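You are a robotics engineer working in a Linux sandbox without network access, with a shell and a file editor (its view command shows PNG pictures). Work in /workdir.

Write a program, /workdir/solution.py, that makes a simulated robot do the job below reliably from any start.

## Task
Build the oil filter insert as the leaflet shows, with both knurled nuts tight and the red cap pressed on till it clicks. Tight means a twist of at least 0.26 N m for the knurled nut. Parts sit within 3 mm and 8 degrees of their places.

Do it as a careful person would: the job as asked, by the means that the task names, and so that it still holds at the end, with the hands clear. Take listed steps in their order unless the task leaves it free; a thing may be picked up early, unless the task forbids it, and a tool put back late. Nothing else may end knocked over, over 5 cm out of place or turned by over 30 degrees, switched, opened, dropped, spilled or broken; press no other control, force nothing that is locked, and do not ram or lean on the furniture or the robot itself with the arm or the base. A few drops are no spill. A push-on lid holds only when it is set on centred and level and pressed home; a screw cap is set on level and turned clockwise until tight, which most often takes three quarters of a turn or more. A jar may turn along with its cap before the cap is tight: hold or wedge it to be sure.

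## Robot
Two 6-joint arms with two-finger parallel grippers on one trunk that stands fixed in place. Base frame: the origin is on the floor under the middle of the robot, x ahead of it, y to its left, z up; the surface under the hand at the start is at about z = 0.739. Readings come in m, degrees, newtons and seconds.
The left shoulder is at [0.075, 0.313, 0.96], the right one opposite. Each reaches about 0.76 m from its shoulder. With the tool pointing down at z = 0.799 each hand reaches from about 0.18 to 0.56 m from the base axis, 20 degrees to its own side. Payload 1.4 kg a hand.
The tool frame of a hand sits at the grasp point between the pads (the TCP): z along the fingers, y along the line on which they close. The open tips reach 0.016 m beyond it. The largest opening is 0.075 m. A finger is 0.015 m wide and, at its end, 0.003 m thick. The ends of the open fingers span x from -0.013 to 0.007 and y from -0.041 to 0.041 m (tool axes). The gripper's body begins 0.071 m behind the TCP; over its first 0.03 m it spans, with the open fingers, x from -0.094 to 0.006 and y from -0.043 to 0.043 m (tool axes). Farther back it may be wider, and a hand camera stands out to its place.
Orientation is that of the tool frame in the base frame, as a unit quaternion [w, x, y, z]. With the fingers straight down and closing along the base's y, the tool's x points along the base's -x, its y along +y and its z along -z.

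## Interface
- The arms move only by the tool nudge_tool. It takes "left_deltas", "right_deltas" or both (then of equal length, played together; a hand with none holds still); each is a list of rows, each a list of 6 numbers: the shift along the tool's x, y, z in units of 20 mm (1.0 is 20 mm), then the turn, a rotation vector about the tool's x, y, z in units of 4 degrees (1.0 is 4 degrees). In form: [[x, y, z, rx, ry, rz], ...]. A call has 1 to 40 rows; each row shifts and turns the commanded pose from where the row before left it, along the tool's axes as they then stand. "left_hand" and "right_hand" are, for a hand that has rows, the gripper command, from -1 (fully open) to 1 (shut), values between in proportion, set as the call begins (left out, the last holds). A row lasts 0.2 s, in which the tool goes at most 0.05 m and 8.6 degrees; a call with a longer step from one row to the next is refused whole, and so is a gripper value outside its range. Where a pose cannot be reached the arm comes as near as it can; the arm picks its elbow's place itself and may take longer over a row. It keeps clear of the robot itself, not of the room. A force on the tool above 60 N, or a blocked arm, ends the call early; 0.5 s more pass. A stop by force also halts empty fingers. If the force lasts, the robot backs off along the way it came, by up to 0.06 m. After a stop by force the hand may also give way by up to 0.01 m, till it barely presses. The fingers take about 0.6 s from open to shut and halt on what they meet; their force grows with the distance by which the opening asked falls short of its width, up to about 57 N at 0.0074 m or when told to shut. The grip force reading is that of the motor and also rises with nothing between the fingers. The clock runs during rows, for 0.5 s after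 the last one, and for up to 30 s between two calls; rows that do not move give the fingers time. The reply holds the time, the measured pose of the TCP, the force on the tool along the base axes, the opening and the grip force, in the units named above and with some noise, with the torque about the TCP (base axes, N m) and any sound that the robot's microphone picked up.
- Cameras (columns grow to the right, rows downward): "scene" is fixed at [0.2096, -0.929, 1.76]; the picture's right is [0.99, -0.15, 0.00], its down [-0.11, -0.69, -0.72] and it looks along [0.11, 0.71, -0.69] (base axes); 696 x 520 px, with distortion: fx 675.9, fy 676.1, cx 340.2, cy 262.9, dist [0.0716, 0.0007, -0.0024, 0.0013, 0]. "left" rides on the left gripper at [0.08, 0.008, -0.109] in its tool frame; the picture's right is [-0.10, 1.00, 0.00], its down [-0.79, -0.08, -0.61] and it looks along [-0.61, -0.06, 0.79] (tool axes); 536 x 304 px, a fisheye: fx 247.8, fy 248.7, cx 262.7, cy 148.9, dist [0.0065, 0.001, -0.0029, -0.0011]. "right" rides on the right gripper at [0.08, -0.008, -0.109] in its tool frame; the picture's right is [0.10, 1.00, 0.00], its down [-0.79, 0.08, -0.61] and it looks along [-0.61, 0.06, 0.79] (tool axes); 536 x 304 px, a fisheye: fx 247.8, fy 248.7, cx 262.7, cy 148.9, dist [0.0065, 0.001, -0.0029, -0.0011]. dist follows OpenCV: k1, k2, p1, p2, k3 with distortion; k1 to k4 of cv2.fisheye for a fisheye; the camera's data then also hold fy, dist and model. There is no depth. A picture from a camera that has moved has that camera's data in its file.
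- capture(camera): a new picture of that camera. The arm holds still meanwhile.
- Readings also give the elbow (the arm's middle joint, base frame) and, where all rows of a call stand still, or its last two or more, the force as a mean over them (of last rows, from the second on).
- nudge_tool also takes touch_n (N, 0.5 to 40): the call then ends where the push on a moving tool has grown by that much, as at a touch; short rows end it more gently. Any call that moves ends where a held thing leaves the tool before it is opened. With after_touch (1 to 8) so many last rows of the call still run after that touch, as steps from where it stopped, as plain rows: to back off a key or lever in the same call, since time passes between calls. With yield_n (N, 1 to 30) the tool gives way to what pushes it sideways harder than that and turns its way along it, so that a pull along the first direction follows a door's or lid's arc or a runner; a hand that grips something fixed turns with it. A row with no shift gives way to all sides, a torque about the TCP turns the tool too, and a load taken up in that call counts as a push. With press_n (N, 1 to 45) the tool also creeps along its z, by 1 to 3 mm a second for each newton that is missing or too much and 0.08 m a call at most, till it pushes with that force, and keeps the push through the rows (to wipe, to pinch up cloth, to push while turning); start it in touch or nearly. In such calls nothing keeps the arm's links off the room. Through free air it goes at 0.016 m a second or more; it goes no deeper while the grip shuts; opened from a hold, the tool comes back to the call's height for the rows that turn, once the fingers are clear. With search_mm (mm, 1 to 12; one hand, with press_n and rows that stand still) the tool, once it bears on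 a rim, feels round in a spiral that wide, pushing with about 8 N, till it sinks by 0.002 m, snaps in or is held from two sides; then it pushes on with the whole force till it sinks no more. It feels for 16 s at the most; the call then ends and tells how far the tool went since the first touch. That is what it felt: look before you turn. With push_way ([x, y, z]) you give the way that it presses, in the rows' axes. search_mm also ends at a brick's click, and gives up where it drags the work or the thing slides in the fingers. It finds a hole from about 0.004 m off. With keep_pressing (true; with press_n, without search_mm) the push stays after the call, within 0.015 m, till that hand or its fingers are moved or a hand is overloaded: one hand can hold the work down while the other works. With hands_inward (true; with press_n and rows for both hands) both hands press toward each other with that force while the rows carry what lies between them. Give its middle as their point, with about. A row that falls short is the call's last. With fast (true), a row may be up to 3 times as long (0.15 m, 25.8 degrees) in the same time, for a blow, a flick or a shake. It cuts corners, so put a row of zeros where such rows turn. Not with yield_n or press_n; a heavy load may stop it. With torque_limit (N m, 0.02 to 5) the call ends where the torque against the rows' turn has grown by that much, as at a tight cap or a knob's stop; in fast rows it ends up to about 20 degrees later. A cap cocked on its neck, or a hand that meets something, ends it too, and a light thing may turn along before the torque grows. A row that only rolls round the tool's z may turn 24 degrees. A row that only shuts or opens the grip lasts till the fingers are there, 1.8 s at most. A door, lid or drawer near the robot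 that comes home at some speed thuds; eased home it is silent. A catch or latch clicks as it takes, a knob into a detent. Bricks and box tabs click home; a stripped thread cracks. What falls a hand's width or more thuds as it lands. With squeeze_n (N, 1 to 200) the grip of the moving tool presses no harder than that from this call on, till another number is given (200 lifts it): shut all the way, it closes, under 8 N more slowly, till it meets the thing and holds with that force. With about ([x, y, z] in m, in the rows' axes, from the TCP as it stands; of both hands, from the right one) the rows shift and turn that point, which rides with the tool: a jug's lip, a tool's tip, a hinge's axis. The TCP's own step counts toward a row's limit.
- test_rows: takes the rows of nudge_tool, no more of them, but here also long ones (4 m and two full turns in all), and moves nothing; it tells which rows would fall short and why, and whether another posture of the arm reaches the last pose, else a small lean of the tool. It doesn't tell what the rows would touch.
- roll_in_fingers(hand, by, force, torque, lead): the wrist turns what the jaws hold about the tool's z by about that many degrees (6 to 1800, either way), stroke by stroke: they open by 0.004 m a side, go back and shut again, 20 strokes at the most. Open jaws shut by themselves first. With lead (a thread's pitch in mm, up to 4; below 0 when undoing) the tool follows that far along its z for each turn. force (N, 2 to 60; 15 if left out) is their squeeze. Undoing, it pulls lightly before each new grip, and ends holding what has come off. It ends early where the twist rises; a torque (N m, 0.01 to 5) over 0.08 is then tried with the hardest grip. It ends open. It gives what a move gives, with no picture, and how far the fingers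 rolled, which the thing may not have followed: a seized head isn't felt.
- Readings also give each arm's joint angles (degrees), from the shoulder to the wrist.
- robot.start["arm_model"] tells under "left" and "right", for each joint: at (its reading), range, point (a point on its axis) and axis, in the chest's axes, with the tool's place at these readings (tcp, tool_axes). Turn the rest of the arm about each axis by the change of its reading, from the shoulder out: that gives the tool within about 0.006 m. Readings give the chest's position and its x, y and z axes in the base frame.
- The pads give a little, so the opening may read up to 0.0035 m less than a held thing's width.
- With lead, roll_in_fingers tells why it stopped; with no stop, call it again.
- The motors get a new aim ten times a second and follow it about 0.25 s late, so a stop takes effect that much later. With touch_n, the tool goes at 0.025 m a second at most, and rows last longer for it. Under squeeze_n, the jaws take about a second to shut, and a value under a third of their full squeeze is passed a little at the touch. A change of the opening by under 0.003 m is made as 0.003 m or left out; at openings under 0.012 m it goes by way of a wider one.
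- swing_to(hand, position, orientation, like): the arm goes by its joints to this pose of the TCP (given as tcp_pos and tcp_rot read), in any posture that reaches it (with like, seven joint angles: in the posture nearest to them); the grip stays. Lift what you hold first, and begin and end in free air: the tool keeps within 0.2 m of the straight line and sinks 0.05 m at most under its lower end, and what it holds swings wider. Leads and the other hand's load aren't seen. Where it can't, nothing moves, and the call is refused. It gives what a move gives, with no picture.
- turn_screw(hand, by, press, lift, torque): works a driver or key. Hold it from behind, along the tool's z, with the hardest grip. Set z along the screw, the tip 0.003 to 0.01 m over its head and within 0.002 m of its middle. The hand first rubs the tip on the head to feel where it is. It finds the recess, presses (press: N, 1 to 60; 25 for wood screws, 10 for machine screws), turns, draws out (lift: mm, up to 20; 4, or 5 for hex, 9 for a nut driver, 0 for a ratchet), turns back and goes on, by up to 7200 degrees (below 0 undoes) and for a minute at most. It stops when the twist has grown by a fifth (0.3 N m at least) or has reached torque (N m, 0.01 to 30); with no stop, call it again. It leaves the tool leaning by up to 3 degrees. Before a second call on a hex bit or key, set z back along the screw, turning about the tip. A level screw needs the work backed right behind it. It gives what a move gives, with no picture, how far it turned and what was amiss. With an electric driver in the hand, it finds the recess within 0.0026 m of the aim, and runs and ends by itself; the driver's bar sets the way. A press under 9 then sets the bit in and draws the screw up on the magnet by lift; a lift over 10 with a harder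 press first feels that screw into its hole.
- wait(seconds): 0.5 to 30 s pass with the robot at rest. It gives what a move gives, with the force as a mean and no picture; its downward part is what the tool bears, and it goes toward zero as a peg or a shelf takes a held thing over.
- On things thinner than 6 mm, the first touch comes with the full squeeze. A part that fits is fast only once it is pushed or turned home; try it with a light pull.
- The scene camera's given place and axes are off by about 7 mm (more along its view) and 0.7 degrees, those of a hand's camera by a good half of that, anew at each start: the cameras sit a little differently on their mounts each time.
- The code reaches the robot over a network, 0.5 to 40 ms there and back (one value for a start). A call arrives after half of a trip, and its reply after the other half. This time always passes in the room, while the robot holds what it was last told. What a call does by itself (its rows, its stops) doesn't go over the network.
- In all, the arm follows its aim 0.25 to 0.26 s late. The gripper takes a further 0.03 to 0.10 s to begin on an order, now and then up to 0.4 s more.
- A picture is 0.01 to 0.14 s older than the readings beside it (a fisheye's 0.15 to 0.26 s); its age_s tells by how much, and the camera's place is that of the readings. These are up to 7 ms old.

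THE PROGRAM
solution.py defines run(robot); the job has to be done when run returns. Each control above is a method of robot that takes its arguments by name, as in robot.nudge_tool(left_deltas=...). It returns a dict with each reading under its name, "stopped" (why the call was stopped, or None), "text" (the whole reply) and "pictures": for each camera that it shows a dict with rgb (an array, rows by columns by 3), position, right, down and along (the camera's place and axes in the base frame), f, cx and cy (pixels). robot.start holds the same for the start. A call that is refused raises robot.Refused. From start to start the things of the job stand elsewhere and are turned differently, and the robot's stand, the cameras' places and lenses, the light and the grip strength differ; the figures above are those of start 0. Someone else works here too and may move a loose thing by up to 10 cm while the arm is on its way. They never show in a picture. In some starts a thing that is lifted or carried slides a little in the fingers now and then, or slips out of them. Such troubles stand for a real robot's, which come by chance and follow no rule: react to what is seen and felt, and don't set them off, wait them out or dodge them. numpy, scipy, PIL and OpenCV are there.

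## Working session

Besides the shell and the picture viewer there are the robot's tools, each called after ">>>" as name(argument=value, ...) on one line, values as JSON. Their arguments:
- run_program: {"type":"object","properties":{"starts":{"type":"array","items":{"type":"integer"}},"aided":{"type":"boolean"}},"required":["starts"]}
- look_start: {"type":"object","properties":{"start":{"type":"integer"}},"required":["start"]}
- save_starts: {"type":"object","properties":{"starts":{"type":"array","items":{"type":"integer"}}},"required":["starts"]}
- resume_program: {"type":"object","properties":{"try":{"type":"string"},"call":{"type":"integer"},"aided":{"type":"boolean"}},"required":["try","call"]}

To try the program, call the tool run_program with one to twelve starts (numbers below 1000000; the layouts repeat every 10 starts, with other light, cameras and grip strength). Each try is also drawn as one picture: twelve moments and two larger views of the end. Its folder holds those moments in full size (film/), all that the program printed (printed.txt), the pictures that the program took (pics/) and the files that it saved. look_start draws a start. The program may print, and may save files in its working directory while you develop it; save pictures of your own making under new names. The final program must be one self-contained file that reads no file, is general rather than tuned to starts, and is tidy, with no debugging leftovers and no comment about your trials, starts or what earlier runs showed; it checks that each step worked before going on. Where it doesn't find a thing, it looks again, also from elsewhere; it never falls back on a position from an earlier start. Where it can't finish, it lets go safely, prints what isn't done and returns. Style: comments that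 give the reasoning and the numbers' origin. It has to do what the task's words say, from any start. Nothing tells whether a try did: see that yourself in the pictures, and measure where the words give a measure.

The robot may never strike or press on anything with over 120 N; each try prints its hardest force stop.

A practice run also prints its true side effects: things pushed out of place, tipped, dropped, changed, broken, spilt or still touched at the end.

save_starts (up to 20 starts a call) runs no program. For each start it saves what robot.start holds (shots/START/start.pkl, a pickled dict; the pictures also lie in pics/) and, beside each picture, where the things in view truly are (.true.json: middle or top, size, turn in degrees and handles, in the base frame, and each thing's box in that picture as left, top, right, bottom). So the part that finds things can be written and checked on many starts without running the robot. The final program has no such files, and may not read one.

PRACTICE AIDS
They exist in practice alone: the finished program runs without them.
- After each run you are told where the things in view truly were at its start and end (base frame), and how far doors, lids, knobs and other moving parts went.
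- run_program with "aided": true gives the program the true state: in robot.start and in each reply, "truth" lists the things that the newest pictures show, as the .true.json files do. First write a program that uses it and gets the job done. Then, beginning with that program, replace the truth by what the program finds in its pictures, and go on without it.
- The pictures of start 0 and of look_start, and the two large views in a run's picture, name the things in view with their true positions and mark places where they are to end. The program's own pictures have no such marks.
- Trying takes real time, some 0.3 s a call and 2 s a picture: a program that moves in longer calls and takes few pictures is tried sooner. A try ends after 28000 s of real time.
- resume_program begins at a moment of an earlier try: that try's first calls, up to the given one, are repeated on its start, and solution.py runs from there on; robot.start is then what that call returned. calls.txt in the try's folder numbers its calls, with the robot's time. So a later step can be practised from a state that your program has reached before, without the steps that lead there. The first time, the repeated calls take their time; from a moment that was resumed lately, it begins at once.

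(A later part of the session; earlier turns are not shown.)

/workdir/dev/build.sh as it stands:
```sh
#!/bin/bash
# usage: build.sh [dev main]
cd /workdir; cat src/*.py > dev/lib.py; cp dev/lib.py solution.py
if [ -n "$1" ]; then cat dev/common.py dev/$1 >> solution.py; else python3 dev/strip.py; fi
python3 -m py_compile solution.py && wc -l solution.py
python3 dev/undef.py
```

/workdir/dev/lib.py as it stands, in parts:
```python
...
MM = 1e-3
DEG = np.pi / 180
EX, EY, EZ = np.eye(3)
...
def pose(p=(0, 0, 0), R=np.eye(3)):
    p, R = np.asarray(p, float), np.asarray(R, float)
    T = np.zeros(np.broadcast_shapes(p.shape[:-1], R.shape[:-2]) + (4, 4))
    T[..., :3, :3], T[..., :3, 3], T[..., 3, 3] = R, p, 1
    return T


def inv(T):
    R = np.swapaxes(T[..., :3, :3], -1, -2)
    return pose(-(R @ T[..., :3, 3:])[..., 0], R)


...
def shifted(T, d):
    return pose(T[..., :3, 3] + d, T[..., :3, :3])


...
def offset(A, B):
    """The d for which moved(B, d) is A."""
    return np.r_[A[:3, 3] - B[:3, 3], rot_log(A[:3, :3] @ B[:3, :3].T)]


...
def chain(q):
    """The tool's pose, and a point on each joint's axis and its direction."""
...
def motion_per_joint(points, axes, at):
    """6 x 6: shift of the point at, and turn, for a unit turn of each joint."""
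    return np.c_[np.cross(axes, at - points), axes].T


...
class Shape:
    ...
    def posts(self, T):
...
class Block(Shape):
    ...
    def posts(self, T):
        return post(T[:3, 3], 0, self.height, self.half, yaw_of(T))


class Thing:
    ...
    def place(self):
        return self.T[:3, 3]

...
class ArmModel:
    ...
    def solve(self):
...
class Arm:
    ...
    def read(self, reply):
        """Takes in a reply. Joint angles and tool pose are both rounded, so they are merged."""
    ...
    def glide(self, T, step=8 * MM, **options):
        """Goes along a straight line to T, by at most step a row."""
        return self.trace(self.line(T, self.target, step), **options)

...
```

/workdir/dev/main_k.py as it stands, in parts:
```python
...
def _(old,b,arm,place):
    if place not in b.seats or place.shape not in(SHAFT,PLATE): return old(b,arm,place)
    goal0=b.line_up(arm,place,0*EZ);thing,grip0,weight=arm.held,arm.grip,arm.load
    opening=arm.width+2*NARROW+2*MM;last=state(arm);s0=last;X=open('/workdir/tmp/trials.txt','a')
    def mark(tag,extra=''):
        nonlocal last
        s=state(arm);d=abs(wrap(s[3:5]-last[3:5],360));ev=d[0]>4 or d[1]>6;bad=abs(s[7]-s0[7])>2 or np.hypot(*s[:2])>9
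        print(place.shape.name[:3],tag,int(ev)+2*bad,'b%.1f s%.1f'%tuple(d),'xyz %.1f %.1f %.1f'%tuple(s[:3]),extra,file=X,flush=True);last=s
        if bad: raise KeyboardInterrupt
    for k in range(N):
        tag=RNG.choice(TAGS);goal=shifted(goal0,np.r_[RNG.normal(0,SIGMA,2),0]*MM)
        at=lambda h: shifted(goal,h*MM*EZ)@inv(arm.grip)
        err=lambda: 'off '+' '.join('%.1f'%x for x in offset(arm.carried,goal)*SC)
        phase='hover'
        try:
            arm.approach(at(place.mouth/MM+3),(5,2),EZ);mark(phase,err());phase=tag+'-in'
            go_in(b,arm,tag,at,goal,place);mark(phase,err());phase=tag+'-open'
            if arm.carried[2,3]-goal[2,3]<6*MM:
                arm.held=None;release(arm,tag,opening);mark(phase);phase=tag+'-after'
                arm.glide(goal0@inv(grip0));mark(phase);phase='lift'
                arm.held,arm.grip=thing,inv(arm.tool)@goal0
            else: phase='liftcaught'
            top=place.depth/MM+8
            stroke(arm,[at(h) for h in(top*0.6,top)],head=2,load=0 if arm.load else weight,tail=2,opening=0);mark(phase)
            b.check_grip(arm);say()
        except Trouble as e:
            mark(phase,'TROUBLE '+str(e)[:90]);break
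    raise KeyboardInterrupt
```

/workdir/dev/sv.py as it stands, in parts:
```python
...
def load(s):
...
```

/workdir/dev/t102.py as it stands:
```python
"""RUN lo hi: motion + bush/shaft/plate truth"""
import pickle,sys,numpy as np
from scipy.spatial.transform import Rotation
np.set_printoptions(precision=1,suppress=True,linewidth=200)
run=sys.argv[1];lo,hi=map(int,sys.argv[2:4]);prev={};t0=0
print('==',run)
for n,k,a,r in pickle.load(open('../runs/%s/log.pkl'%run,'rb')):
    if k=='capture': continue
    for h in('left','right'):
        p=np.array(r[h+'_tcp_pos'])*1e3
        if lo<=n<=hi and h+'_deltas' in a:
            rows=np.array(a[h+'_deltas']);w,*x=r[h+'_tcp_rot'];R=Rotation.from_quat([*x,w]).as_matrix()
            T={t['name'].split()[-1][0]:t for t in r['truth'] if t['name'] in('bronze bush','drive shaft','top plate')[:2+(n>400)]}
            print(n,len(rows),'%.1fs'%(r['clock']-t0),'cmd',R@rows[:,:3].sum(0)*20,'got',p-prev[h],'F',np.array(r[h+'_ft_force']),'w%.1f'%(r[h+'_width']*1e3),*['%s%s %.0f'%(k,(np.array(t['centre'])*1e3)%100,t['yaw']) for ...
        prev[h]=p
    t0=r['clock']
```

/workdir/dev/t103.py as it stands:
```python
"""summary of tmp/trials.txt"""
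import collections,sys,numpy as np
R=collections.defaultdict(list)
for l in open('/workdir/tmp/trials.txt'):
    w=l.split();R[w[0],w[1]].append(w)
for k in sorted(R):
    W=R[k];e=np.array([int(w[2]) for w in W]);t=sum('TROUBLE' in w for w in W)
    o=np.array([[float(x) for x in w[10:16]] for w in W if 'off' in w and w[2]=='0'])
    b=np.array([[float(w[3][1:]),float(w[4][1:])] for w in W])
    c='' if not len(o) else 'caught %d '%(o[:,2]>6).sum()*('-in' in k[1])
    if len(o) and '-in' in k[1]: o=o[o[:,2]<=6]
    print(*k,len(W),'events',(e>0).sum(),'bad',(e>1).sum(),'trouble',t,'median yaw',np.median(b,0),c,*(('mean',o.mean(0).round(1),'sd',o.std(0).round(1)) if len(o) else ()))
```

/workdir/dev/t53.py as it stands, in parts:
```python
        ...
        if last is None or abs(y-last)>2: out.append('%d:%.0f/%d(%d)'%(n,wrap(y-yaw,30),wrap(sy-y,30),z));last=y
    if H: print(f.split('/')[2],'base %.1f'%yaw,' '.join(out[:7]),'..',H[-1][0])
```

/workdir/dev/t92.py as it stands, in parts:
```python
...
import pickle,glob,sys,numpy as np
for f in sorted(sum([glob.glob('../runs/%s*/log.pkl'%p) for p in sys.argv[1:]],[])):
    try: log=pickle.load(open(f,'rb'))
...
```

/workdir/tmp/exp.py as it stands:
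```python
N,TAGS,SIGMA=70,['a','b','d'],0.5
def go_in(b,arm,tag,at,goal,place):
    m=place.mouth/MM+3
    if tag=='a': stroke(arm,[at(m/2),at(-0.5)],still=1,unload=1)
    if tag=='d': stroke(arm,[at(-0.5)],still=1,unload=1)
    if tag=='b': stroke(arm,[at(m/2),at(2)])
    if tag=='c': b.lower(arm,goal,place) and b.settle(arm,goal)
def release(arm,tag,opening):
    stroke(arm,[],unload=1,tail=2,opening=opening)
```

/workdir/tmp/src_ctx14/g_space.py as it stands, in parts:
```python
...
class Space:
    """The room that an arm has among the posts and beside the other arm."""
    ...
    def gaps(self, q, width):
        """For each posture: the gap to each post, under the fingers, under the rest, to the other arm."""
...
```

>>> resume_program(try="059_start78", call=136, aided=true)

```text
start 78: the program ran to its end; ended at 355 s after 30 calls; force stops 1, the hardest at 622 N; side effects: cf bush on the floor; cf shaft on the floor; picture: runs/061_start78/film.png
truly, at the start (base frame, m): filter candle middle [0.413, 0.223, 0.81], turned -73.0 degrees; filter candle middle [0.467, 0.239, 0.81], turned -73.0 degrees; filter candle middle [0.429, 0.169, 0.81], turned -73.0 degrees; filter candle middle [0.483, 0.185, 0.81], turned -73.0 degrees; filter candle middle [0.418, -0.133, 0.81], turned -87.0 degrees; filter candle middle [0.474, -0.13, 0.81], turned -87.0 degrees; filter candle middle [0.421, -0.189, 0.81], turned -87.0 degrees; filter candle middle [0.477, -0.186, 0.81], turned -87.0 degrees; distance tube middle [0.525, 0.437, 0.821], turned -58.0 degrees; distance tube middle [0.587, 0.339, 0.821], turned -58.0 degrees; bronze bush middle [0.427, 0.379, 0.753], turned 179.0 degrees; drive shaft middle [0.556, 0.388, 0.825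], turned -58.0 degrees; top plate middle [0.53, -0.344, 0.749], turned -73.0 degrees; gear wheel middle [0.339, -0.216, 0.745], turned 96.0 degrees; retaining cap middle [0.321, 0.046, 0.746], turned 51.0 degrees; knurled nut middle [0.345, -0.008, 0.746], turned 63.0 degrees
truly, at the end (base frame, m): filter candle middle [0.413, 0.223, 0.81], turned -73.0 degrees; filter candle middle [0.467, 0.239, 0.81], turned -73.0 degrees; filter candle middle [0.429, 0.169, 0.81], turned -73.0 degrees; filter candle middle [0.483, 0.185, 0.81], turned -73.0 degrees; filter candle middle [0.418, -0.133, 0.81], turned -87.0 degrees; filter candle middle [0.474, -0.13, 0.81], turned -87.0 degrees; filter candle middle [0.421, -0.189, 0.81], turned -87.0 degrees; filter candle middle [0.477, -0.186, 0.81], turned -87.0 degrees; distance tube middle [0.525, 0.437, 0.821], turned -58.0 degrees; distance tube middle [0.587, 0.339, 0.821], turned -58.0 degrees; bronze bush middle [0.416, 0.052, 0.765], turned 135.0 degrees; drive shaft middle [0.776, -0.54, 0.831], turned 41.0 degrees; top plate middle [0.53, -0.344, 0.749], turned -73.0 degrees; gear wheel middle [0.339, -0.216, 0.745], turned 96.0 degrees; retaining cap middle [0.321, 0.046, 0.746], turned 51.0 degrees; knurled nut middle [0.345, -0.008, 0.746], turned 63.0 degrees
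```

```bash
cd /workdir && python3 dev/t103.py; grep -v -E "^\S+ \S+ 0 " tmp/trials.txt | cut -c1-200; tail -3 tmp/trials.txt
```

```text
sha a-after 1 events 0 bad 0 trouble 0 median yaw [0. 0.] 
sha a-in 1 events 0 bad 0 trouble 0 median yaw [0. 1.] caught 0  mean [-0.4 -0.5  0.6  0.  -0.1 -0.1] sd [0. 0. 0. 0. 0. 0.]
sha a-open 1 events 0 bad 0 trouble 0 median yaw [0. 1.] 
sha d-in 1 events 1 bad 1 trouble 1 median yaw [  1. 133.] 
sha hover 2 events 0 bad 0 trouble 0 median yaw [0. 0.]  mean [ 0.6  0.4 30.2  0.2 -0.2 -0. ] sd [0.8 0.6 1.6 0.  0.2 0.2]
sha lift 1 events 0 bad 0 trouble 0 median yaw [0. 0.] 
sha d-in 3 b1.0 s133.0 xyz 360.0 -592.0 -3.0 TROUBLE the shaft slipped out of the fingers
sha lift 0 b0.0 s0.0 xyz 1.0 1.0 32.0 
sha hover 0 b0.0 s0.0 xyz 1.0 -1.0 32.0 off 1.4 -0.2 31.8 0.2 -0.5 -0.2
sha d-in 3 b1.0 s133.0 xyz 360.0 -592.0 -3.0 TROUBLE the shaft slipped out of the fingers
```

```bash
cd /workdir/dev && python3 t102.py 061_start78 155 170 | cut -c1-200; python3 - <<'EOF'
import pickle
L=pickle.load(open('/workdir/runs/061_start78/log.pkl','rb'))
print(L[-1][3]['stopped']); print([t for t in L[-1][3]['truth'] if 'shaft' in t['name'] or 'bush' in t['name']])
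EOF
cd /workdir; sed -i "s/70,\['a','b','d'\]/70,['a','b']/" tmp/exp.py
```

```text
== 061_start78
155 4 1.3s cmd [ 2.7  1.9 -4.6] got [2.8 0.6 2.4] F [-2.7  1.2 -1.9] w17.1 b[10.  1. 76.] 134 s[10.  1. 78.] -92  
156 4 1.3s cmd [ 0.  -0.1 -5.2] got [ 0.1  0.2 -4.9] F [-1.9  0.6 -0.6] w17.1 b[10.  1. 76.] 134 s[11.  2. 73.] -92  
157 4 1.3s cmd [ -8.7   0.9 -41.2] got [ -1.3  -3.2 -28.1] F [ 8.9 -4.8  2.8] w17.1 b[10.  1. 76.] 134 s[10.  1. 45.] -93  
158 3 1.3s cmd [0. 0. 0.] got [-0.7  0.7 -3.1] F [-2.9  1.   0.4] w27.0 b[10.  1. 76.] 134 s[10.  1. 45.] -92  
159 4 1.3s cmd [1.  3.1 5.6] got [-0.8  2.7 -2.1] F [-0.1 -0.6 -0.1] w27.0 b[10.  1. 76.] 134 s[10.  1. 45.] -92  
160 7 2.2s cmd [ 6.7 -3.2 43.6] got [ 0.4  1.8 32.9] F [ 0.1 -0.4 -3.3] w17.1 b[10.  2. 76.] 134 s[11.  3. 77.] -92  
163 4 1.4s cmd [-0.8  0.2 -1. ] got [-0.1 -0.3  0.3] F [ 0.   0.  -2.3] w17.1 b[10.  2. 76.] 134 s[11.  2. 78.] -92  
164 4 1.3s cmd [-1.9 -3.  -3.2] got [-1.9 -1.  -3.3] F [ 0.8 -0.4 -1.7] w17.1 b[10.  2. 76.] 134 s[10.  3. 74.] -92  
165 4 1.3s cmd [ 1.  -1.1 -4.7] got [ 1.2 -1.8  2. ] F [-2.   2.  -0.7] w17.1 b[10.  2. 76.] 134 s[11.  1. 77.] -92  
166 3 1.2s cmd [ 27.2   2.7 -36.7] got [158.6 -24.9  94.5] F [  8.2  -5.5 -12.1] w0.0 b[16. 52. 65.] 135 s[76. 60. 31.] 41 stopped in row 3 ( thud
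stopped in row 3 (left hand): the force on the tool passed its limit at 622 N (the readings are from after the stop); the commanded pose is now the measured one
[{'name': 'bronze bush', 'centre': [0.416, 0.052, 0.765], 'size': [0.036, 0.036, 0.029], 'yaw': 135.0, 'tilt': 46, 'foot_top_z': [0.736, 0.793]}, {'name': 'drive shaft', 'centre': [0.776, -0.54, 0.831], 'size': [0.024, 0.024, 0.161], 'yaw': 41.0, 'tilt': 157, 'foot_top_z': [0.75, 0.911]}]
```

>>> resume_program(try="059_start78", call=136, aided=true)

```text
start 78: the program ran to its end; ended at 354 s after 29 calls; force stops 1, the hardest at 60 N; side effects: none; picture: runs/062_start78/film.png
truly, at the start (base frame, m): filter candle middle [0.413, 0.223, 0.81], turned -73.0 degrees; filter candle middle [0.467, 0.239, 0.81], turned -73.0 degrees; filter candle middle [0.429, 0.169, 0.81], turned -73.0 degrees; filter candle middle [0.483, 0.185, 0.81], turned -73.0 degrees; filter candle middle [0.418, -0.133, 0.81], turned -87.0 degrees; filter candle middle [0.474, -0.13, 0.81], turned -87.0 degrees; filter candle middle [0.421, -0.189, 0.81], turned -87.0 degrees; filter candle middle [0.477, -0.186, 0.81], turned -87.0 degrees; distance tube middle [0.525, 0.437, 0.821], turned -58.0 degrees; distance tube middle [0.587, 0.339, 0.821], turned -58.0 degrees; bronze bush middle [0.427, 0.379, 0.753], turned 179.0 degrees; drive shaft middle [0.556, 0.388, 0.825], turned -58.0 degrees; top plate middle [0.53, -0.344, 0.749], turned -73.0 degrees; gear wheel middle [0.339, -0.216, 0.745], turned 96.0 degrees; retaining cap middle [0.321, 0.046, 0.746], turned 51.0 degrees; knurled nut middle [0.345, -0.008, 0.746], turned 63.0 degrees
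truly, at the end (base frame, m): filter candle middle [0.413, 0.223, 0.81], turned -73.0 degrees; filter candle middle [0.467, 0.239, 0.81], turned -73.0 degrees; filter candle middle [0.429, 0.169, 0.81], turned -73.0 degrees; filter candle middle [0.483, 0.185, 0.81], turned -73.0 degrees; filter candle middle [0.418, -0.133, 0.81], turned -87.0 degrees; filter candle middle [0.474, -0.13, 0.81], turned -87.0 degrees; filter candle middle [0.421, -0.189, 0.81], turned -87.0 degrees; filter candle middle [0.477, -0.186, 0.81], turned -87.0 degrees; distance tube middle [0.525, 0.437, 0.821], turned -58.0 degrees; distance tube middle [0.587, 0.339, 0.821], turned -58.0 degrees; bronze bush middle [0.509, 0.002, 0.779], turned -65.0 degrees; drive shaft middle [0.495, 0.006, 0.848], turned -100.0 degrees; top plate middle [0.53, -0.344, 0.749], turned -73.0 degrees; gear wheel middle [0.339, -0.216, 0.745], turned 96.0 degrees; retaining cap middle [0.321, 0.046, 0.746], turned 51.0 degrees; knurled nut middle [0.345, -0.008, 0.746], turned 63.0 degrees
```

```bash
cd /workdir && python3 dev/t103.py; grep -v -E "^\S+ \S+ 0 " tmp/trials.txt | cut -c1-200; tail -3 tmp/trials.txt
```

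```text
sha a-after 3 events 1 bad 1 trouble 1 median yaw [0. 0.] 
sha a-in 3 events 1 bad 0 trouble 0 median yaw [0. 1.] caught 0  mean [-0.4 -0.1  0.3  0.   0.1 -0. ] sd [0.  0.4 0.3 0.  0.2 0. ]
sha a-open 3 events 0 bad 0 trouble 0 median yaw [0. 0.] 
sha d-in 1 events 1 bad 1 trouble 1 median yaw [  1. 133.] 
sha hover 4 events 0 bad 0 trouble 0 median yaw [0. 0.]  mean [-0.   0.3 29.3  0.1 -0.1 -0. ] sd [1.  0.5 2.  0.1 0.3 0.1]
sha lift 2 events 0 bad 0 trouble 0 median yaw [0. 0.] 
sha d-in 3 b1.0 s133.0 xyz 360.0 -592.0 -3.0 TROUBLE the shaft slipped out of the fingers
sha a-in 1 b101.0 s19.0 xyz -1.0 0.0 -0.0 off 1.1 -2.4 0.7 -0.2 -0.1 -0.1
sha a-after 3 b99.0 s12.0 xyz -16.0 6.0 -1.0 TROUBLE the left arm was stopped in row 2 (left hand): the force on the tool passed its limit at 6
sha a-in 0 b0.0 s0.0 xyz 0.0 0.0 -0.0 off -0.4 0.3 -0.0 0.1 0.3 -0.0
sha a-open 0 b0.0 s0.0 xyz 0.0 0.0 -0.0 
sha a-after 3 b99.0 s12.0 xyz -16.0 6.0 -1.0 TROUBLE the left arm was stopped in row 2 (left hand): the force on the tool passed its limit at 6
```

```bash
cd /workdir/dev && python3 t102.py 062_start78 150 170 | cut -c1-160; cat ck.py | head -40; cat > t104.py <<'EOF'
"""bush yaw against the base, and whether an event followed"""
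import pickle,glob,sys,numpy as np,lib,ck,re
from lib import *
class R: n=0
for f in sorted(sum([glob.glob('../runs/%s*/log.pkl'%p) for p in sys.argv[1:]],[])):
    try: log=pickle.load(open(f,'rb'))
    except Exception: continue
    S={};out=[];z0=None;last=-9;base=[]
    for n,k,a,r in log:
        tr=r.get('truth') or [];T={t['name']:t for t in tr};old=dict(S);S.update(T)
        if 'bronze bush' not in S or 'drive shaft' not in S: continue
        b,s=(np.array(S[k]['centre'])*1e3 for k in('bronze bush','drive shaft'))
        if z0 is None and np.hypot(*(b-s)[:2])<4 and 60<(s-b)[2]<110: z0=b[2];n0=n;c0=b;done=0
        if z0 is None: continue
        for t in tr:
            d=np.array(t['centre'])*1e3-c0
            if t['name'] in('filter candle','distance tube') and abs(np.hypot(*d[:2])-60)<3 and abs(d[2]-51)<3: base.append(tuple(d[:2]))
        d=[abs((S[k]['yaw']-old[k]['yaw']+180)%360-180) for k in('bronze bush','drive shaft')]
        if d[0]>6 and n-last>3 and not done:
            out.append((old['bronze bush']['yaw'],'EV+%d'%(n-n0)));last=n
            if abs(b[2]-z0)>3 or np.hypot(*(b-s)[:2])>8: done=1
    if z0 is None: continue
    if not done: out.append((S['bronze bush']['yaw'],'ok+%d'%(n-n0)))
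    y=np.nan
    if len(set(base))>3:
        P=np.array(list(set(base)));c=np.linalg.lstsq(np.c_[2*P,np.ones(len(P))],(P**2).sum(1),rcond=None)[0][:2]
        y=np.angle(np.exp(10j*np.arctan2(*(P-c).T[::-1])).mean()*-1)/10/DEG
    print(f[8:-8].replace('_start','/'),'base %.1f'%y,'; '.join('%.0f rel %.1f %s'%(a,(a-y)%30,t) for a,t in out[:4]))
EOF
timeout 500 python3 t104.py 022 033 049 056 058 059
```

```text
== 062_start78
151 7 2.0s cmd [ -3.9   0.2 -31. ] got [ -2.4   0.2 -31.5] F [ 0.4 -0.3 -1.1] w17.1 b[10.  1. 76.] 134 s[11.  4. 75.] -92  
152 4 1.3s cmd [ 1.8 -0.1  0.7] got [ 1.4 -1.  -1.2] F [-0.6  0.8 -2.8] w17.1 b[10.  1. 76.] 134 s[11.  2. 74.] -92  
153 4 1.3s cmd [1.4 1.2 2.3] got [0.7 0.8 0.3] F [-0.8  1.  -2.6] w17.1 b[10.  1. 76.] 134 s[12.  2. 74.] -92  
154 4 1.4s cmd [-10.5   0.5 -47.4] got [ -0.4  -4.4 -29.6] F [ 4.9 -2.4  2.2] w17.1 b[10.  2. 76.] 33 s[ 9.  2. 45.] -111  
155 3 1.3s cmd [0. 0. 0.] got [-0.6  1.  -2.4] F [ 0.9 -1.1 -0.4] w27.0 b[10.  2. 76.] 33 s[ 9.  2. 45.] -111  
156 4 1.3s cmd [0.5 2.2 5.6] got [-1.8  2.7 -1.5] F [ 3.1 -2.   0. ] w27.0 b[10.  2. 76.] 33 s[ 9.  2. 45.] -111  
157 7 2.1s cmd [ 7.5 -1.6 39.5] got [ 0.6  1.7 31. ] F [-0.4  0.2 -2.4] w17.1 b[ 9.  2. 76.] 33 s[10.  3. 75.] -111  
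160 4 1.4s cmd [-2.3 -1.8  3.8] got [-1.8 -0.8  1.3] F [ 1.9 -0.6 -4.1] w17.1 b[ 9.  2. 76.] 33 s[ 9.  3. 76.] -111  
161 4 1.4s cmd [-0.  -2.1 -1.3] got [ 0.2 -1.2  3.3] F [-2.3  1.7 -3. ] w17.1 b[ 9.  2. 76.] 33 s[10.  2. 80.] -111  
162 4 1.3s cmd [-0.6  1.3 -9.7] got [-1.1  0.7 -8.8] F [-0.5  0.2 -3.1] w17.1 b[ 9.  2. 76.] 33 s[ 8.  3. 71.] -111  
163 4 1.3s cmd [ -6.4   4.  -40.2] got [  1.2  -0.7 -26.6] F [ 5.2 -3.5  2.9] w17.1 b[ 9.  2. 76.] 33 s[ 9.  2. 45.] -111  
164 3 1.3s cmd [0. 0. 0.] got [ 0.1 -0.3 -2. ] F [ 1.7 -0.6  0. ] w27.0 b[ 9.  2. 76.] 33 s[ 9.  2. 45.] -111  
165 4 0.8s cmd [ 2.5 -1.6  9.3] got [ 9.2  2.  14.3] F [-21.    6.5   2.2] w28.2 b[ 9.  3. 79.] -66 s[93.  9. 47.] -99 stopped in row 2 ( thud
"""checkpoints: pickle the job without robot; classes and shapes by name"""
import pickle,io
def dump(obj,path,G):
    names={id(v):k for k,v in G.items() if (isinstance(v,type) and v.__module__==G['Thing'].__module__) or isinstance(v,G['Shape'])}
    class P(pickle.Pickler):
        def persistent_id(s,o):
            if id(o) in names: return names[id(o)]
            if type(o).__name__ in('Rec','Fake'): return '@robot'
        def reducer_override(s,o):
            if isinstance(o,G['View']): return (G['View'],(o.picture,o.T,o.blockers))
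            return NotImplemented
    f=open(path,'wb') if isinstance(path,str) else path;P(f,4).dump(obj);f.flush()
def load(path,G,robot=None):
    class U(pickle.Unpickler):
        def persistent_load(s,k): return robot if k=='@robot' else G[k]
    import os
    if path.endswith('shots.pkl') and not os.path.exists(path):
        f=open(path[:-3]+'bin','rb');S=[]
        try:
            while 1: S.append(U(f).load())
        except EOFError: pass
        L=path.replace('shots','log');return dict(shots=S,log=pickle.load(open(L,'rb')) if os.path.exists(L) else [])
    return U(open(path,'rb')).load()
033/30 base 3.9 -157 rel 19.1 EV+649; -150 rel 26.1 ok+704
033/31 base -3.8 -116 rel 7.8 ok+1476
033/32 base 1.5 -169 rel 9.5 EV+7; 155 rel 3.5 ok+806
033/33 base 4.0 -4 rel 22.0 EV+9; 24 rel 20.0 EV+664; 148 rel 24.0 EV+675; 74 rel 10.0 ok+766
033/34 base nan -97 rel nan EV+9; 172 rel nan ok+1069
033/35 base -3.4 167 rel 20.4 EV+414
033/36 base -2.1 -74 rel 18.1 EV+69
033/37 base 6.1 29 rel 22.9 EV+686; 60 rel 23.9 EV+728; 79 rel 12.9 ok+1484
033/38 base -3.0 134 rel 17.0 ok+777
033/39 base nan -69 rel nan EV+30; 153 rel nan EV+34
049/40 base 4.2 -162 rel 13.8 ok+659
049/41 base -3.6 -136 rel 17.6 ok+1203
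049/42 base 1.5 -168 rel 10.5 ok+693
049/43 base 4.1 -10 rel 15.9 ok+649
049/44 base -4.2 -97 rel 27.2 EV+645; -79 rel 15.2 ok+712
049/45 base -3.5 166 rel 19.5 EV+357
049/47 base 6.1 30 rel 23.9 EV+7; 112 rel 15.9 ok+654
049/48 base -2.9 134 rel 16.9 ok+670
049/49 base nan -69 rel nan EV+5
056/50 base 4.0 -162 rel 14.0 ok+582
056/51 base -3.5 -111 rel 12.5 EV+249
056/52 base 1.6 -175 rel 3.4 EV+847; 148 rel 26.4 ok+918
056/53 base 4.1 -65 rel 20.9 ok+1127
056/54 base -4.2 -103 rel 21.2 EV+623; 11 rel 15.2 EV+1000; 42 rel 16.2 ok+1072
056/55 base -3.6 35 rel 8.6 ok+776
056/58 base -3.0 68 rel 11.0 EV+362
056/59 base 5.4 -108 rel 6.6 ok+636
058/62 base 1.7 -171 rel 7.3 EV+8
058/63 base 4.3 -11 rel 14.7 ok+813
058/64 base -4.0 -92 rel 2.0 ok+1112
058/66 base -1.9 -39 rel 22.9 ok+1132
058/67 base 6.0 30 rel 24.0 ok+1294
058/70 base 4.0 -157 rel 19.0 EV+1032; -60 rel 26.0 ok+1036
058/71 base -3.5 -73 rel 20.5 ok+1067
059/72 base 1.6 -169 rel 9.4 ok+721
059/73 base 3.9 -10 rel 16.1 EV+422; -19 rel 7.1 EV+631; 120 rel 26.1 ok+715
059/74 base nan -97 rel nan EV+9
059/75 base -3.5 178 rel 1.5 EV+5; -159 rel 24.5 ok+998
059/76 base -1.9 -74 rel 17.9 ok+849
059/77 base 6.1 30 rel 23.9 EV+369
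059/78 base nan 134 rel nan EV+6; 4 rel nan EV+11
059/79 base nan -68 rel nan EV+7; 88 rel nan EV+94; 122 rel nan EV+98
059/80 base 4.3 -151 rel 24.7 ok+656
059/81 base -3.8 -116 rel 7.8 EV+364; 25 rel 28.8 ok+2912
```

```bash
cd /workdir/dev && python3 t102.py 059_start78 150 162 | cut -c1-160; cat > t105.py <<'EOF'
"""RUN lo hi: joint-level aim change against motion"""
import pickle,sys,numpy as np
from lib import *
np.set_printoptions(precision=2,suppress=True,linewidth=200)
run=sys.argv[1];lo,hi=map(int,sys.argv[2:4]);prev={}
for n,k,a,r in pickle.load(open('../runs/%s/log.pkl'%run,'rb')):
    if k=='capture': continue
    for h in('left','right'):
        q=np.delete(r[h+'_joint angles'],2)*DEG
        if h=='left': q=q*[-1,1,1,1,-1,-1]+[0,0,0,0,np.pi,0]
        if lo<=n<=hi and h+'_deltas' in a:
            T0,P,A=chain(prev[h]);T=T0
            for row in np.array(a[h+'_deltas']): T=T@pose(row[:3]*.02,Rotation.from_rotvec(row[3:]*4*DEG).as_matrix())
            dq=np.linalg.solve(motion_per_joint(P,A,T0[:3,3]),offset(T,T0))
            print(n,len(a[h+'_deltas']),'cmd',dq/DEG,'miss',(q-prev[h]-dq)/DEG,*([(q/DEG).round()] if n==hi else []))
        prev[h]=q
EOF
python3 t105.py 062_start78 152 162;python3 t105.py 061_start78 154 165
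```

```text
== 059_start78
151 32 7.4s cmd [-149.5 -334.1   43.3] got [ -40.4 -381.8   46. ] F [-0.7  0.4 -2. ] w17.1 b[10.  1. 76.] 134 s[14.  1.  7.] -93  
154 7 2.0s cmd [ -6.2   1.3 -24.1] got [ -6.5   2.1 -29.8] F [ 3.6 -2.8 -1.3] w17.1 b[10.  1. 76.] 134 s[ 7.  4. 77.] -93  
155 4 1.3s cmd [ 1.8 -0.9 -3.7] got [ 2.3 -0.1  0.8] F [-10.7   7.4  -3.9] w17.1 b[10.  1. 76.] 134 s[10.  3. 78.] -93  
156 4 1.4s cmd [-0.8 -2.2 -3.9] got [-0.8 -2.6 -2.5] F [ 0.7 -0.9 -1.2] w17.1 b[10.  1. 76.] 134 s[ 9.  1. 75.] -93  
157 4 1.3s cmd [ 1.7  2.1 -1.9] got [ 1.   1.3 -1.4] F [-0.4  0.7 -2. ] w17.1 b[10.  1. 76.] 134 s[10.  2. 74.] -92  
158 5 1.5s cmd [ -0.1  -0.2 -12.1] got [  0.7   0.  -11.1] F [-0.1 -1.1 -1.4] w17.1 b[10.  1. 76.] 134 s[10.  1. 63.] -93  
159 5 1.5s cmd [  1.    1.9 -19. ] got [  1.1   0.6 -17.8] F [ 1.3 -0.2  0.1] w17.1 b[10.  2. 76.] 134 s[11.  2. 45.] -93  
160 5 1.5s cmd [ -6.7   4.2 -11.9] got [-0.4  0.4 -0.7] F [-3.   0.7  1.1] w17.1 b[10.  2. 76.] 134 s[11.  2. 45.] -93  
161 4 1.3s cmd [1.1 0.7 3.8] got [ 6.1 -7.4  9.1] F [-0.3 -1.1  0.4] w17.4 b[11.  3. 77.] 69 s[ 9.  0. 53.] -56  
162 4 0.7s cmd [-0.2 -5.2 -0.5] got [-3.7 -5.  10.6] F [-4.9  2.4 -0.3] w15.6 b[ 4. 94. 93.] 32 s[ 2. 96. 62.] -132 stopped in row 1 ( 
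152 4 cmd [ 0.3  -0.2   0.35 -0.66  0.68  0.12] miss [-0.2   0.3  -0.05 -0.04 -0.28 -0.12]
153 4 cmd [ 0.18 -0.46  0.42 -0.4   0.01  0.12] miss [-0.08  0.36 -0.42  0.3  -0.01 -0.12]
154 4 cmd [-0.51  0.41  9.33 -6.85  0.04 -0.19] miss [ 0.11  0.29 -3.73  0.45  0.16  0.09]
155 3 cmd [ 0.  0.  0.  0. -0.  0.] miss [ 0.1  0.   0.4 -0.2  0.   0. ]
156 4 cmd [ 0.18 -0.78  0.22  0.3  -0.19 -0.17] miss [-0.08  0.68  0.18  0.1   0.19  0.17]
157 7 cmd [ 0.33 -0.98 -6.9   6.52  0.28  0.44] miss [-0.13  0.98 -0.1   0.78 -0.18 -0.24]
160 4 cmd [-0.21 -0.8   0.68 -0.18  0.2  -0.33] miss [ 0.11  0.6  -0.58  0.38 -0.2   0.23]
161 4 cmd [-0.19 -0.2   0.73 -0.91 -0.03 -0.07] miss [ 0.09 -0.6   0.07  0.11  0.23 -0.03]
162 4 cmd [-0.04  0.78  0.58 -0.51 -0.39 -0.02] miss [ 0.04 -0.48  0.72 -0.49  0.19  0.12] [-33.  52.  51.  53.  92.   1.]
154 7 cmd [-0.38 -2.83 11.18 -7.97 -0.12  0.25] miss [ 0.08  1.23 -0.98  0.07 -0.08  0.05]
155 4 cmd [ 0.53  1.15 -1.16  0.5   0.53 -0.5 ] miss [-0.23 -0.85  0.26 -0.2  -0.13  0.2 ]
156 4 cmd [-0.21  0.27  0.63 -0.7  -0.55  0.35] miss [ 0.11  0.13 -0.53  0.4   0.15 -0.25]
157 4 cmd [-0.32  0.21  8.46 -6.41  0.3  -0.07] miss [ 0.02  0.09 -2.46  0.01 -0.1   0.07]
158 3 cmd [ 0.  0.  0.  0. -0.  0.] miss [ 0.1  0.5 -0.3  0.3  0.   0.1]
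159 4 cmd [ 0.4  -0.81  0.28  0.27  0.23 -0.01] miss [-0.2   0.51  0.52 -0.37 -0.23  0.01]
160 7 cmd [ 0.02 -1.96 -5.93  5.98 -0.11  0.19] miss [ 0.18  1.86 -1.47  1.82  0.41  0.01]
163 4 cmd [ 0.02  0.12 -0.05  0.21  0.07 -0.3 ] miss [-0.02 -0.12 -0.05 -0.21 -0.17 -0.1 ]
164 4 cmd [-0.58 -0.33  1.34 -1.2  -0.57  0.29] miss [ 0.28 -0.27  0.66 -0.2   0.37 -0.09]
165 4 cmd [-0.05  0.77 -0.38 -0.21 -0.04  0.03] miss [-0.15 -0.57 -0.32  0.31 -0.36  0.27] [-33.  53.  50.  54.  91.   2.]
```

```bash
cd /workdir && python3 - <<'EOF'
import sys; sys.path.insert(0,'dev')
s=open('dev/main_k.py').read()
s=s.replace("arm.glide(goal0@inv(grip0));mark(phase)","arm.glide(shifted(goal0@inv(grip0),2*MM*EZ));mark(phase,'gap %.1f'%(1e3*Space(arm,place.shape.posts(goal0)).gaps(arm.q[None],arm.width)[0,:-3].min()))")
open('dev/main_k.py','w').write(s)
EOF
sed -n 60,100p src/g_space.py; sed -i "s/70,\['a','b'\],0.5/70,['b'],0.2/" tmp/exp.py; dev/build.sh main_k.py >/dev/null
```

```text
        ends = np.array([self.arm.q, goal])
        tight = self.clearance(ends, width) - 2 * MM

        def advance(a, b):
            """How much of the straight leg from a to b is clear (0 to 1)."""
            leg = np.linspace(a, b, int(stride(a, b) / (8 * MM)) + 3)[1:]
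            wanted = np.minimum((tight + 0.1 * stride(leg[:, None], ends)).min(1), margin * MM)
            return np.logical_and.accumulate(self.clearance(leg, width) >= wanted).mean()

        for count, margin in ((30, 22), (100, 14), (250, 9), (700, 5)):
            way = joined_trees(ends, self.cloud(ends, count, rng), advance)
            if way:
                return shortened(shortened(way[::-1], advance)[::-1], advance)[1:]
        return None

    def cloud(self, ends, count, rng):
        """Postures straight above and behind the two ends, and count more about the way between."""
        poses = [shifted(T, (up * EZ - back * unit(T[:3, 2] * [1, 1, 0])) * MM)
                 for back, up in grid([0, 30, 90], [170, 100, 45]) for T in self.arm.model.tool(ends)]
        T = self.arm.model.tool(ends[0] + np.outer(rng.uniform(-0.3, 1.3, count).clip(0, 1), ends[1] - ends[0]))
        size = rng.uniform(0.3, 1, (count, 1))
        shift = rng.uniform([-0.16, -0.1, -0.03], [0.05, 0.1, 0.25], (count, 3)) * size
        swing = Rotation.from_rotvec(rng.normal([0, -0.2, 0], [0.2, 0.3, 0.4], (count, 3)) * size)
        q, room = self.arm.model.joints(np.vstack([poses, pose(T[:, :3, 3] + shift, swing.as_matrix() @ T[:, :3, :3])]))
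        return q[room > 1 * DEG]


def stride(a, b):
    """About how far the hand goes between two postures."""
    return norm((a - b) * [0.55, 0.5, 0.45, 0.28, 0.22, 0.14], axis=-1)


def joined_trees(ends, cloud, advance):
    """Grows a tree of clear legs from each end, by turns toward the cloud and toward each other."""
    def grow(tree, target):
        branch = tree[np.argmin(stride(np.array([branch[-1] for branch in tree]), target))]
        share = advance(branch[-1], target)
        if share > 0:
            branch = branch + [branch[-1] + (target - branch[-1]) * (1 if share == 1 else 0.8 * share)]
            tree.append(branch)
        return branch, share == 1
```

>>> resume_program(try="059_start78", call=136, aided=true)

```text
start 78: the program ran to its end; ended at 340 s after 18 calls; force stops 0; side effects: cf shaft is still touched; picture: runs/063_start78/film.png
truly, at the start (base frame, m): filter candle middle [0.413, 0.223, 0.81], turned -73.0 degrees; filter candle middle [0.467, 0.239, 0.81], turned -73.0 degrees; filter candle middle [0.429, 0.169, 0.81], turned -73.0 degrees; filter candle middle [0.483, 0.185, 0.81], turned -73.0 degrees; filter candle middle [0.418, -0.133, 0.81], turned -87.0 degrees; filter candle middle [0.474, -0.13, 0.81], turned -87.0 degrees; filter candle middle [0.421, -0.189, 0.81], turned -87.0 degrees; filter candle middle [0.477, -0.186, 0.81], turned -87.0 degrees; distance tube middle [0.525, 0.437, 0.821], turned -58.0 degrees; distance tube middle [0.587, 0.339, 0.821], turned -58.0 degrees; bronze bush middle [0.427, 0.379, 0.753], turned 179.0 degrees; drive shaft middle [0.556, 0.388, 0.825], turned -58.0 degrees; top plate middle [0.53, -0.344, 0.749], turned -73.0 degrees; gear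 wheel middle [0.339, -0.216, 0.745], turned 96.0 degrees; retaining cap middle [0.321, 0.046, 0.746], turned 51.0 degrees; knurled nut middle [0.345, -0.008, 0.746], turned 63.0 degrees
truly, at the end (base frame, m): filter candle middle [0.413, 0.223, 0.81], turned -73.0 degrees; filter candle middle [0.467, 0.239, 0.81], turned -73.0 degrees; filter candle middle [0.429, 0.169, 0.81], turned -73.0 degrees; filter candle middle [0.483, 0.185, 0.81], turned -73.0 degrees; filter candle middle [0.418, -0.133, 0.81], turned -87.0 degrees; filter candle middle [0.474, -0.13, 0.81], turned -87.0 degrees; filter candle middle [0.421, -0.189, 0.81], turned -87.0 degrees; filter candle middle [0.477, -0.186, 0.81], turned -87.0 degrees; distance tube middle [0.525, 0.437, 0.821], turned -58.0 degrees; distance tube middle [0.587, 0.339, 0.821], turned -58.0 degrees; bronze bush middle [0.511, 0.002, 0.778], turned 6.0 degrees; drive shaft middle [0.518, -0.004, 0.872], turned -85.0 degrees; top plate middle [0.53, -0.344, 0.749], turned -73.0 degrees; gear wheel middle [0.339, -0.216, 0.745], turned 96.0 degrees; retaining cap middle [0.321, 0.046, 0.746], turned 51.0 degrees; knurled nut middle [0.345, -0.008, 0.746], turned 63.0 degrees
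```

```bash
cd /workdir && python3 dev/t103.py | grep -v " [ad]-"; grep -v -E "^\S+ \S+ 0 " tmp/trials.txt | cut -c1-150 | tail -n +4; grep after tmp/trials.txt | tail -3
```

```text
sha b-in 1 events 1 bad 1 trouble 0 median yaw [127.   7.] 
sha hover 5 events 0 bad 0 trouble 0 median yaw [0. 0.]  mean [-0.1  0.3 28.8  0.1 -0.1 -0. ] sd [0.9 0.5 2.1 0.1 0.2 0.1]
sha lift 2 events 0 bad 0 trouble 0 median yaw [0. 0.] 
sha b-in 3 b127.0 s7.0 xyz 8.0 -6.0 24.0 off 13.8 -8.0 16.8 -1.5 -2.8 0.1
sha a-after 0 b0.0 s0.0 xyz 0.0 0.0 -0.0 
sha a-after 0 b0.0 s0.0 xyz -1.0 0.0 -0.0 
sha a-after 3 b99.0 s12.0 xyz -16.0 6.0 -1.0 TROUBLE the left arm was stopped in row 2 (left hand): the force on the tool passed its limit at 6
```

```bash
cd /workdir/dev && python3 t102.py 063_start78 150 170 | cut -c1-160; cd ..; sed -i "s/70,\['b'\],0.2/70,['c'],0.2/" tmp/exp.py
```

```text
== 063_start78
151 7 2.0s cmd [ -3.1  -0.4 -31.5] got [ -0.6  -0.4 -30.3] F [ 0.7 -0.3 -2.3] w17.1 b[10.  1. 76.] 134 s[10.  3. 77.] -93  
152 4 1.3s cmd [ 1.8  2.  -2.2] got [ 0.6 -0.1 -3.4] F [-0.7 -0.9 -2.4] w17.1 b[10.  1. 76.] 134 s[10.  1. 74.] -92  
153 4 1.3s cmd [1.7 1.3 2.9] got [ 0.8  1.8 -2.8] F [ 0.2  0.2 -2.5] w17.1 b[10.  1. 76.] 134 s[11.  3. 71.] -92  
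154 2 1.0s cmd [ -2.   -4.9 -30.4] got [  7.8  -9.1 -10.2] F [ 5.7 -4.  -0.4] w17.4 b[10.  2. 79.] 7 s[18. 96. 72.] -85  
```

>>> resume_program(try="059_start78", call=136, aided=true)

```text
start 78: the program ran to its end; ended at 483 s after 126 calls; force stops 0; side effects: none; picture: runs/064_start78/film.png
truly, at the start (base frame, m): filter candle middle [0.413, 0.223, 0.81], turned -73.0 degrees; filter candle middle [0.467, 0.239, 0.81], turned -73.0 degrees; filter candle middle [0.429, 0.169, 0.81], turned -73.0 degrees; filter candle middle [0.483, 0.185, 0.81], turned -73.0 degrees; filter candle middle [0.418, -0.133, 0.81], turned -87.0 degrees; filter candle middle [0.474, -0.13, 0.81], turned -87.0 degrees; filter candle middle [0.421, -0.189, 0.81], turned -87.0 degrees; filter candle middle [0.477, -0.186, 0.81], turned -87.0 degrees; distance tube middle [0.525, 0.437, 0.821], turned -58.0 degrees; distance tube middle [0.587, 0.339, 0.821], turned -58.0 degrees; bronze bush middle [0.427, 0.379, 0.753], turned 179.0 degrees; drive shaft middle [0.556, 0.388, 0.825], turned -58.0 degrees; top plate middle [0.53, -0.344, 0.749], turned -73.0 degrees; gear wheel middle [0.339, -0.216, 0.745], turned 96.0 degrees; retaining cap middle [0.321, 0.046, 0.746], turned 51.0 degrees; knurled nut middle [0.345, -0.008, 0.746], turned 63.0 degrees
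truly, at the end (base frame, m): filter candle middle [0.413, 0.223, 0.81], turned -73.0 degrees; filter candle middle [0.467, 0.239, 0.81], turned -73.0 degrees; filter candle middle [0.429, 0.169, 0.81], turned -73.0 degrees; filter candle middle [0.483, 0.185, 0.81], turned -73.0 degrees; filter candle middle [0.418, -0.133, 0.81], turned -87.0 degrees; filter candle middle [0.474, -0.13, 0.81], turned -87.0 degrees; filter candle middle [0.421, -0.189, 0.81], turned -87.0 degrees; filter candle middle [0.477, -0.186, 0.81], turned -87.0 degrees; distance tube middle [0.525, 0.437, 0.821], turned -58.0 degrees; distance tube middle [0.587, 0.339, 0.821], turned -58.0 degrees; bronze bush middle [0.626, 0.05, 0.76], turned -97.0 degrees; drive shaft middle [0.627, 0.152, 0.749], turned 125.0 degrees; top plate middle [0.53, -0.344, 0.749], turned -73.0 degrees; gear wheel middle [0.339, -0.216, 0.745], turned 96.0 degrees; retaining cap middle [0.321, 0.046, 0.746], turned 51.0 degrees; knurled nut middle [0.345, -0.008, 0.746], turned 63.0 degrees
```

```bash
cd /workdir && python3 dev/t103.py | grep -v " [abd]-"; grep -v -E "^\S+ \S+ 0 " tmp/trials.txt | cut -c1-150 | tail -n +5; grep after tmp/trials.txt | tail -3
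```

```text
sha c-after 6 events 0 bad 0 trouble 0 median yaw [0. 0.] 
sha c-in 7 events 1 bad 1 trouble 1 median yaw [0. 0.] caught 0  mean [ 0.2 -0.2 -0.6 -0.   0.   0. ] sd [1.4 0.7 0.4 0.1 0.1 0.1]
sha c-open 6 events 0 bad 0 trouble 0 median yaw [0. 0.] 
sha hover 12 events 0 bad 0 trouble 0 median yaw [0. 0.]  mean [-0.1  0.  29.1  0.1  0.  -0.1] sd [0.6 0.7 1.7 0.1 0.2 0.2]
sha lift 8 events 0 bad 0 trouble 0 median yaw [0. 0.] 
sha c-in 3 b135.0 s90.0 xyz -3.0 105.0 -81.0 TROUBLE the shaft slipped out of the fingers
sha c-after 0 b0.0 s0.0 xyz 0.0 0.0 -0.0 gap 3.1
sha c-after 0 b0.0 s0.0 xyz 0.0 0.0 -0.0 gap 3.4
sha c-after 0 b0.0 s0.0 xyz -1.0 0.0 -0.0 gap 4.1
```

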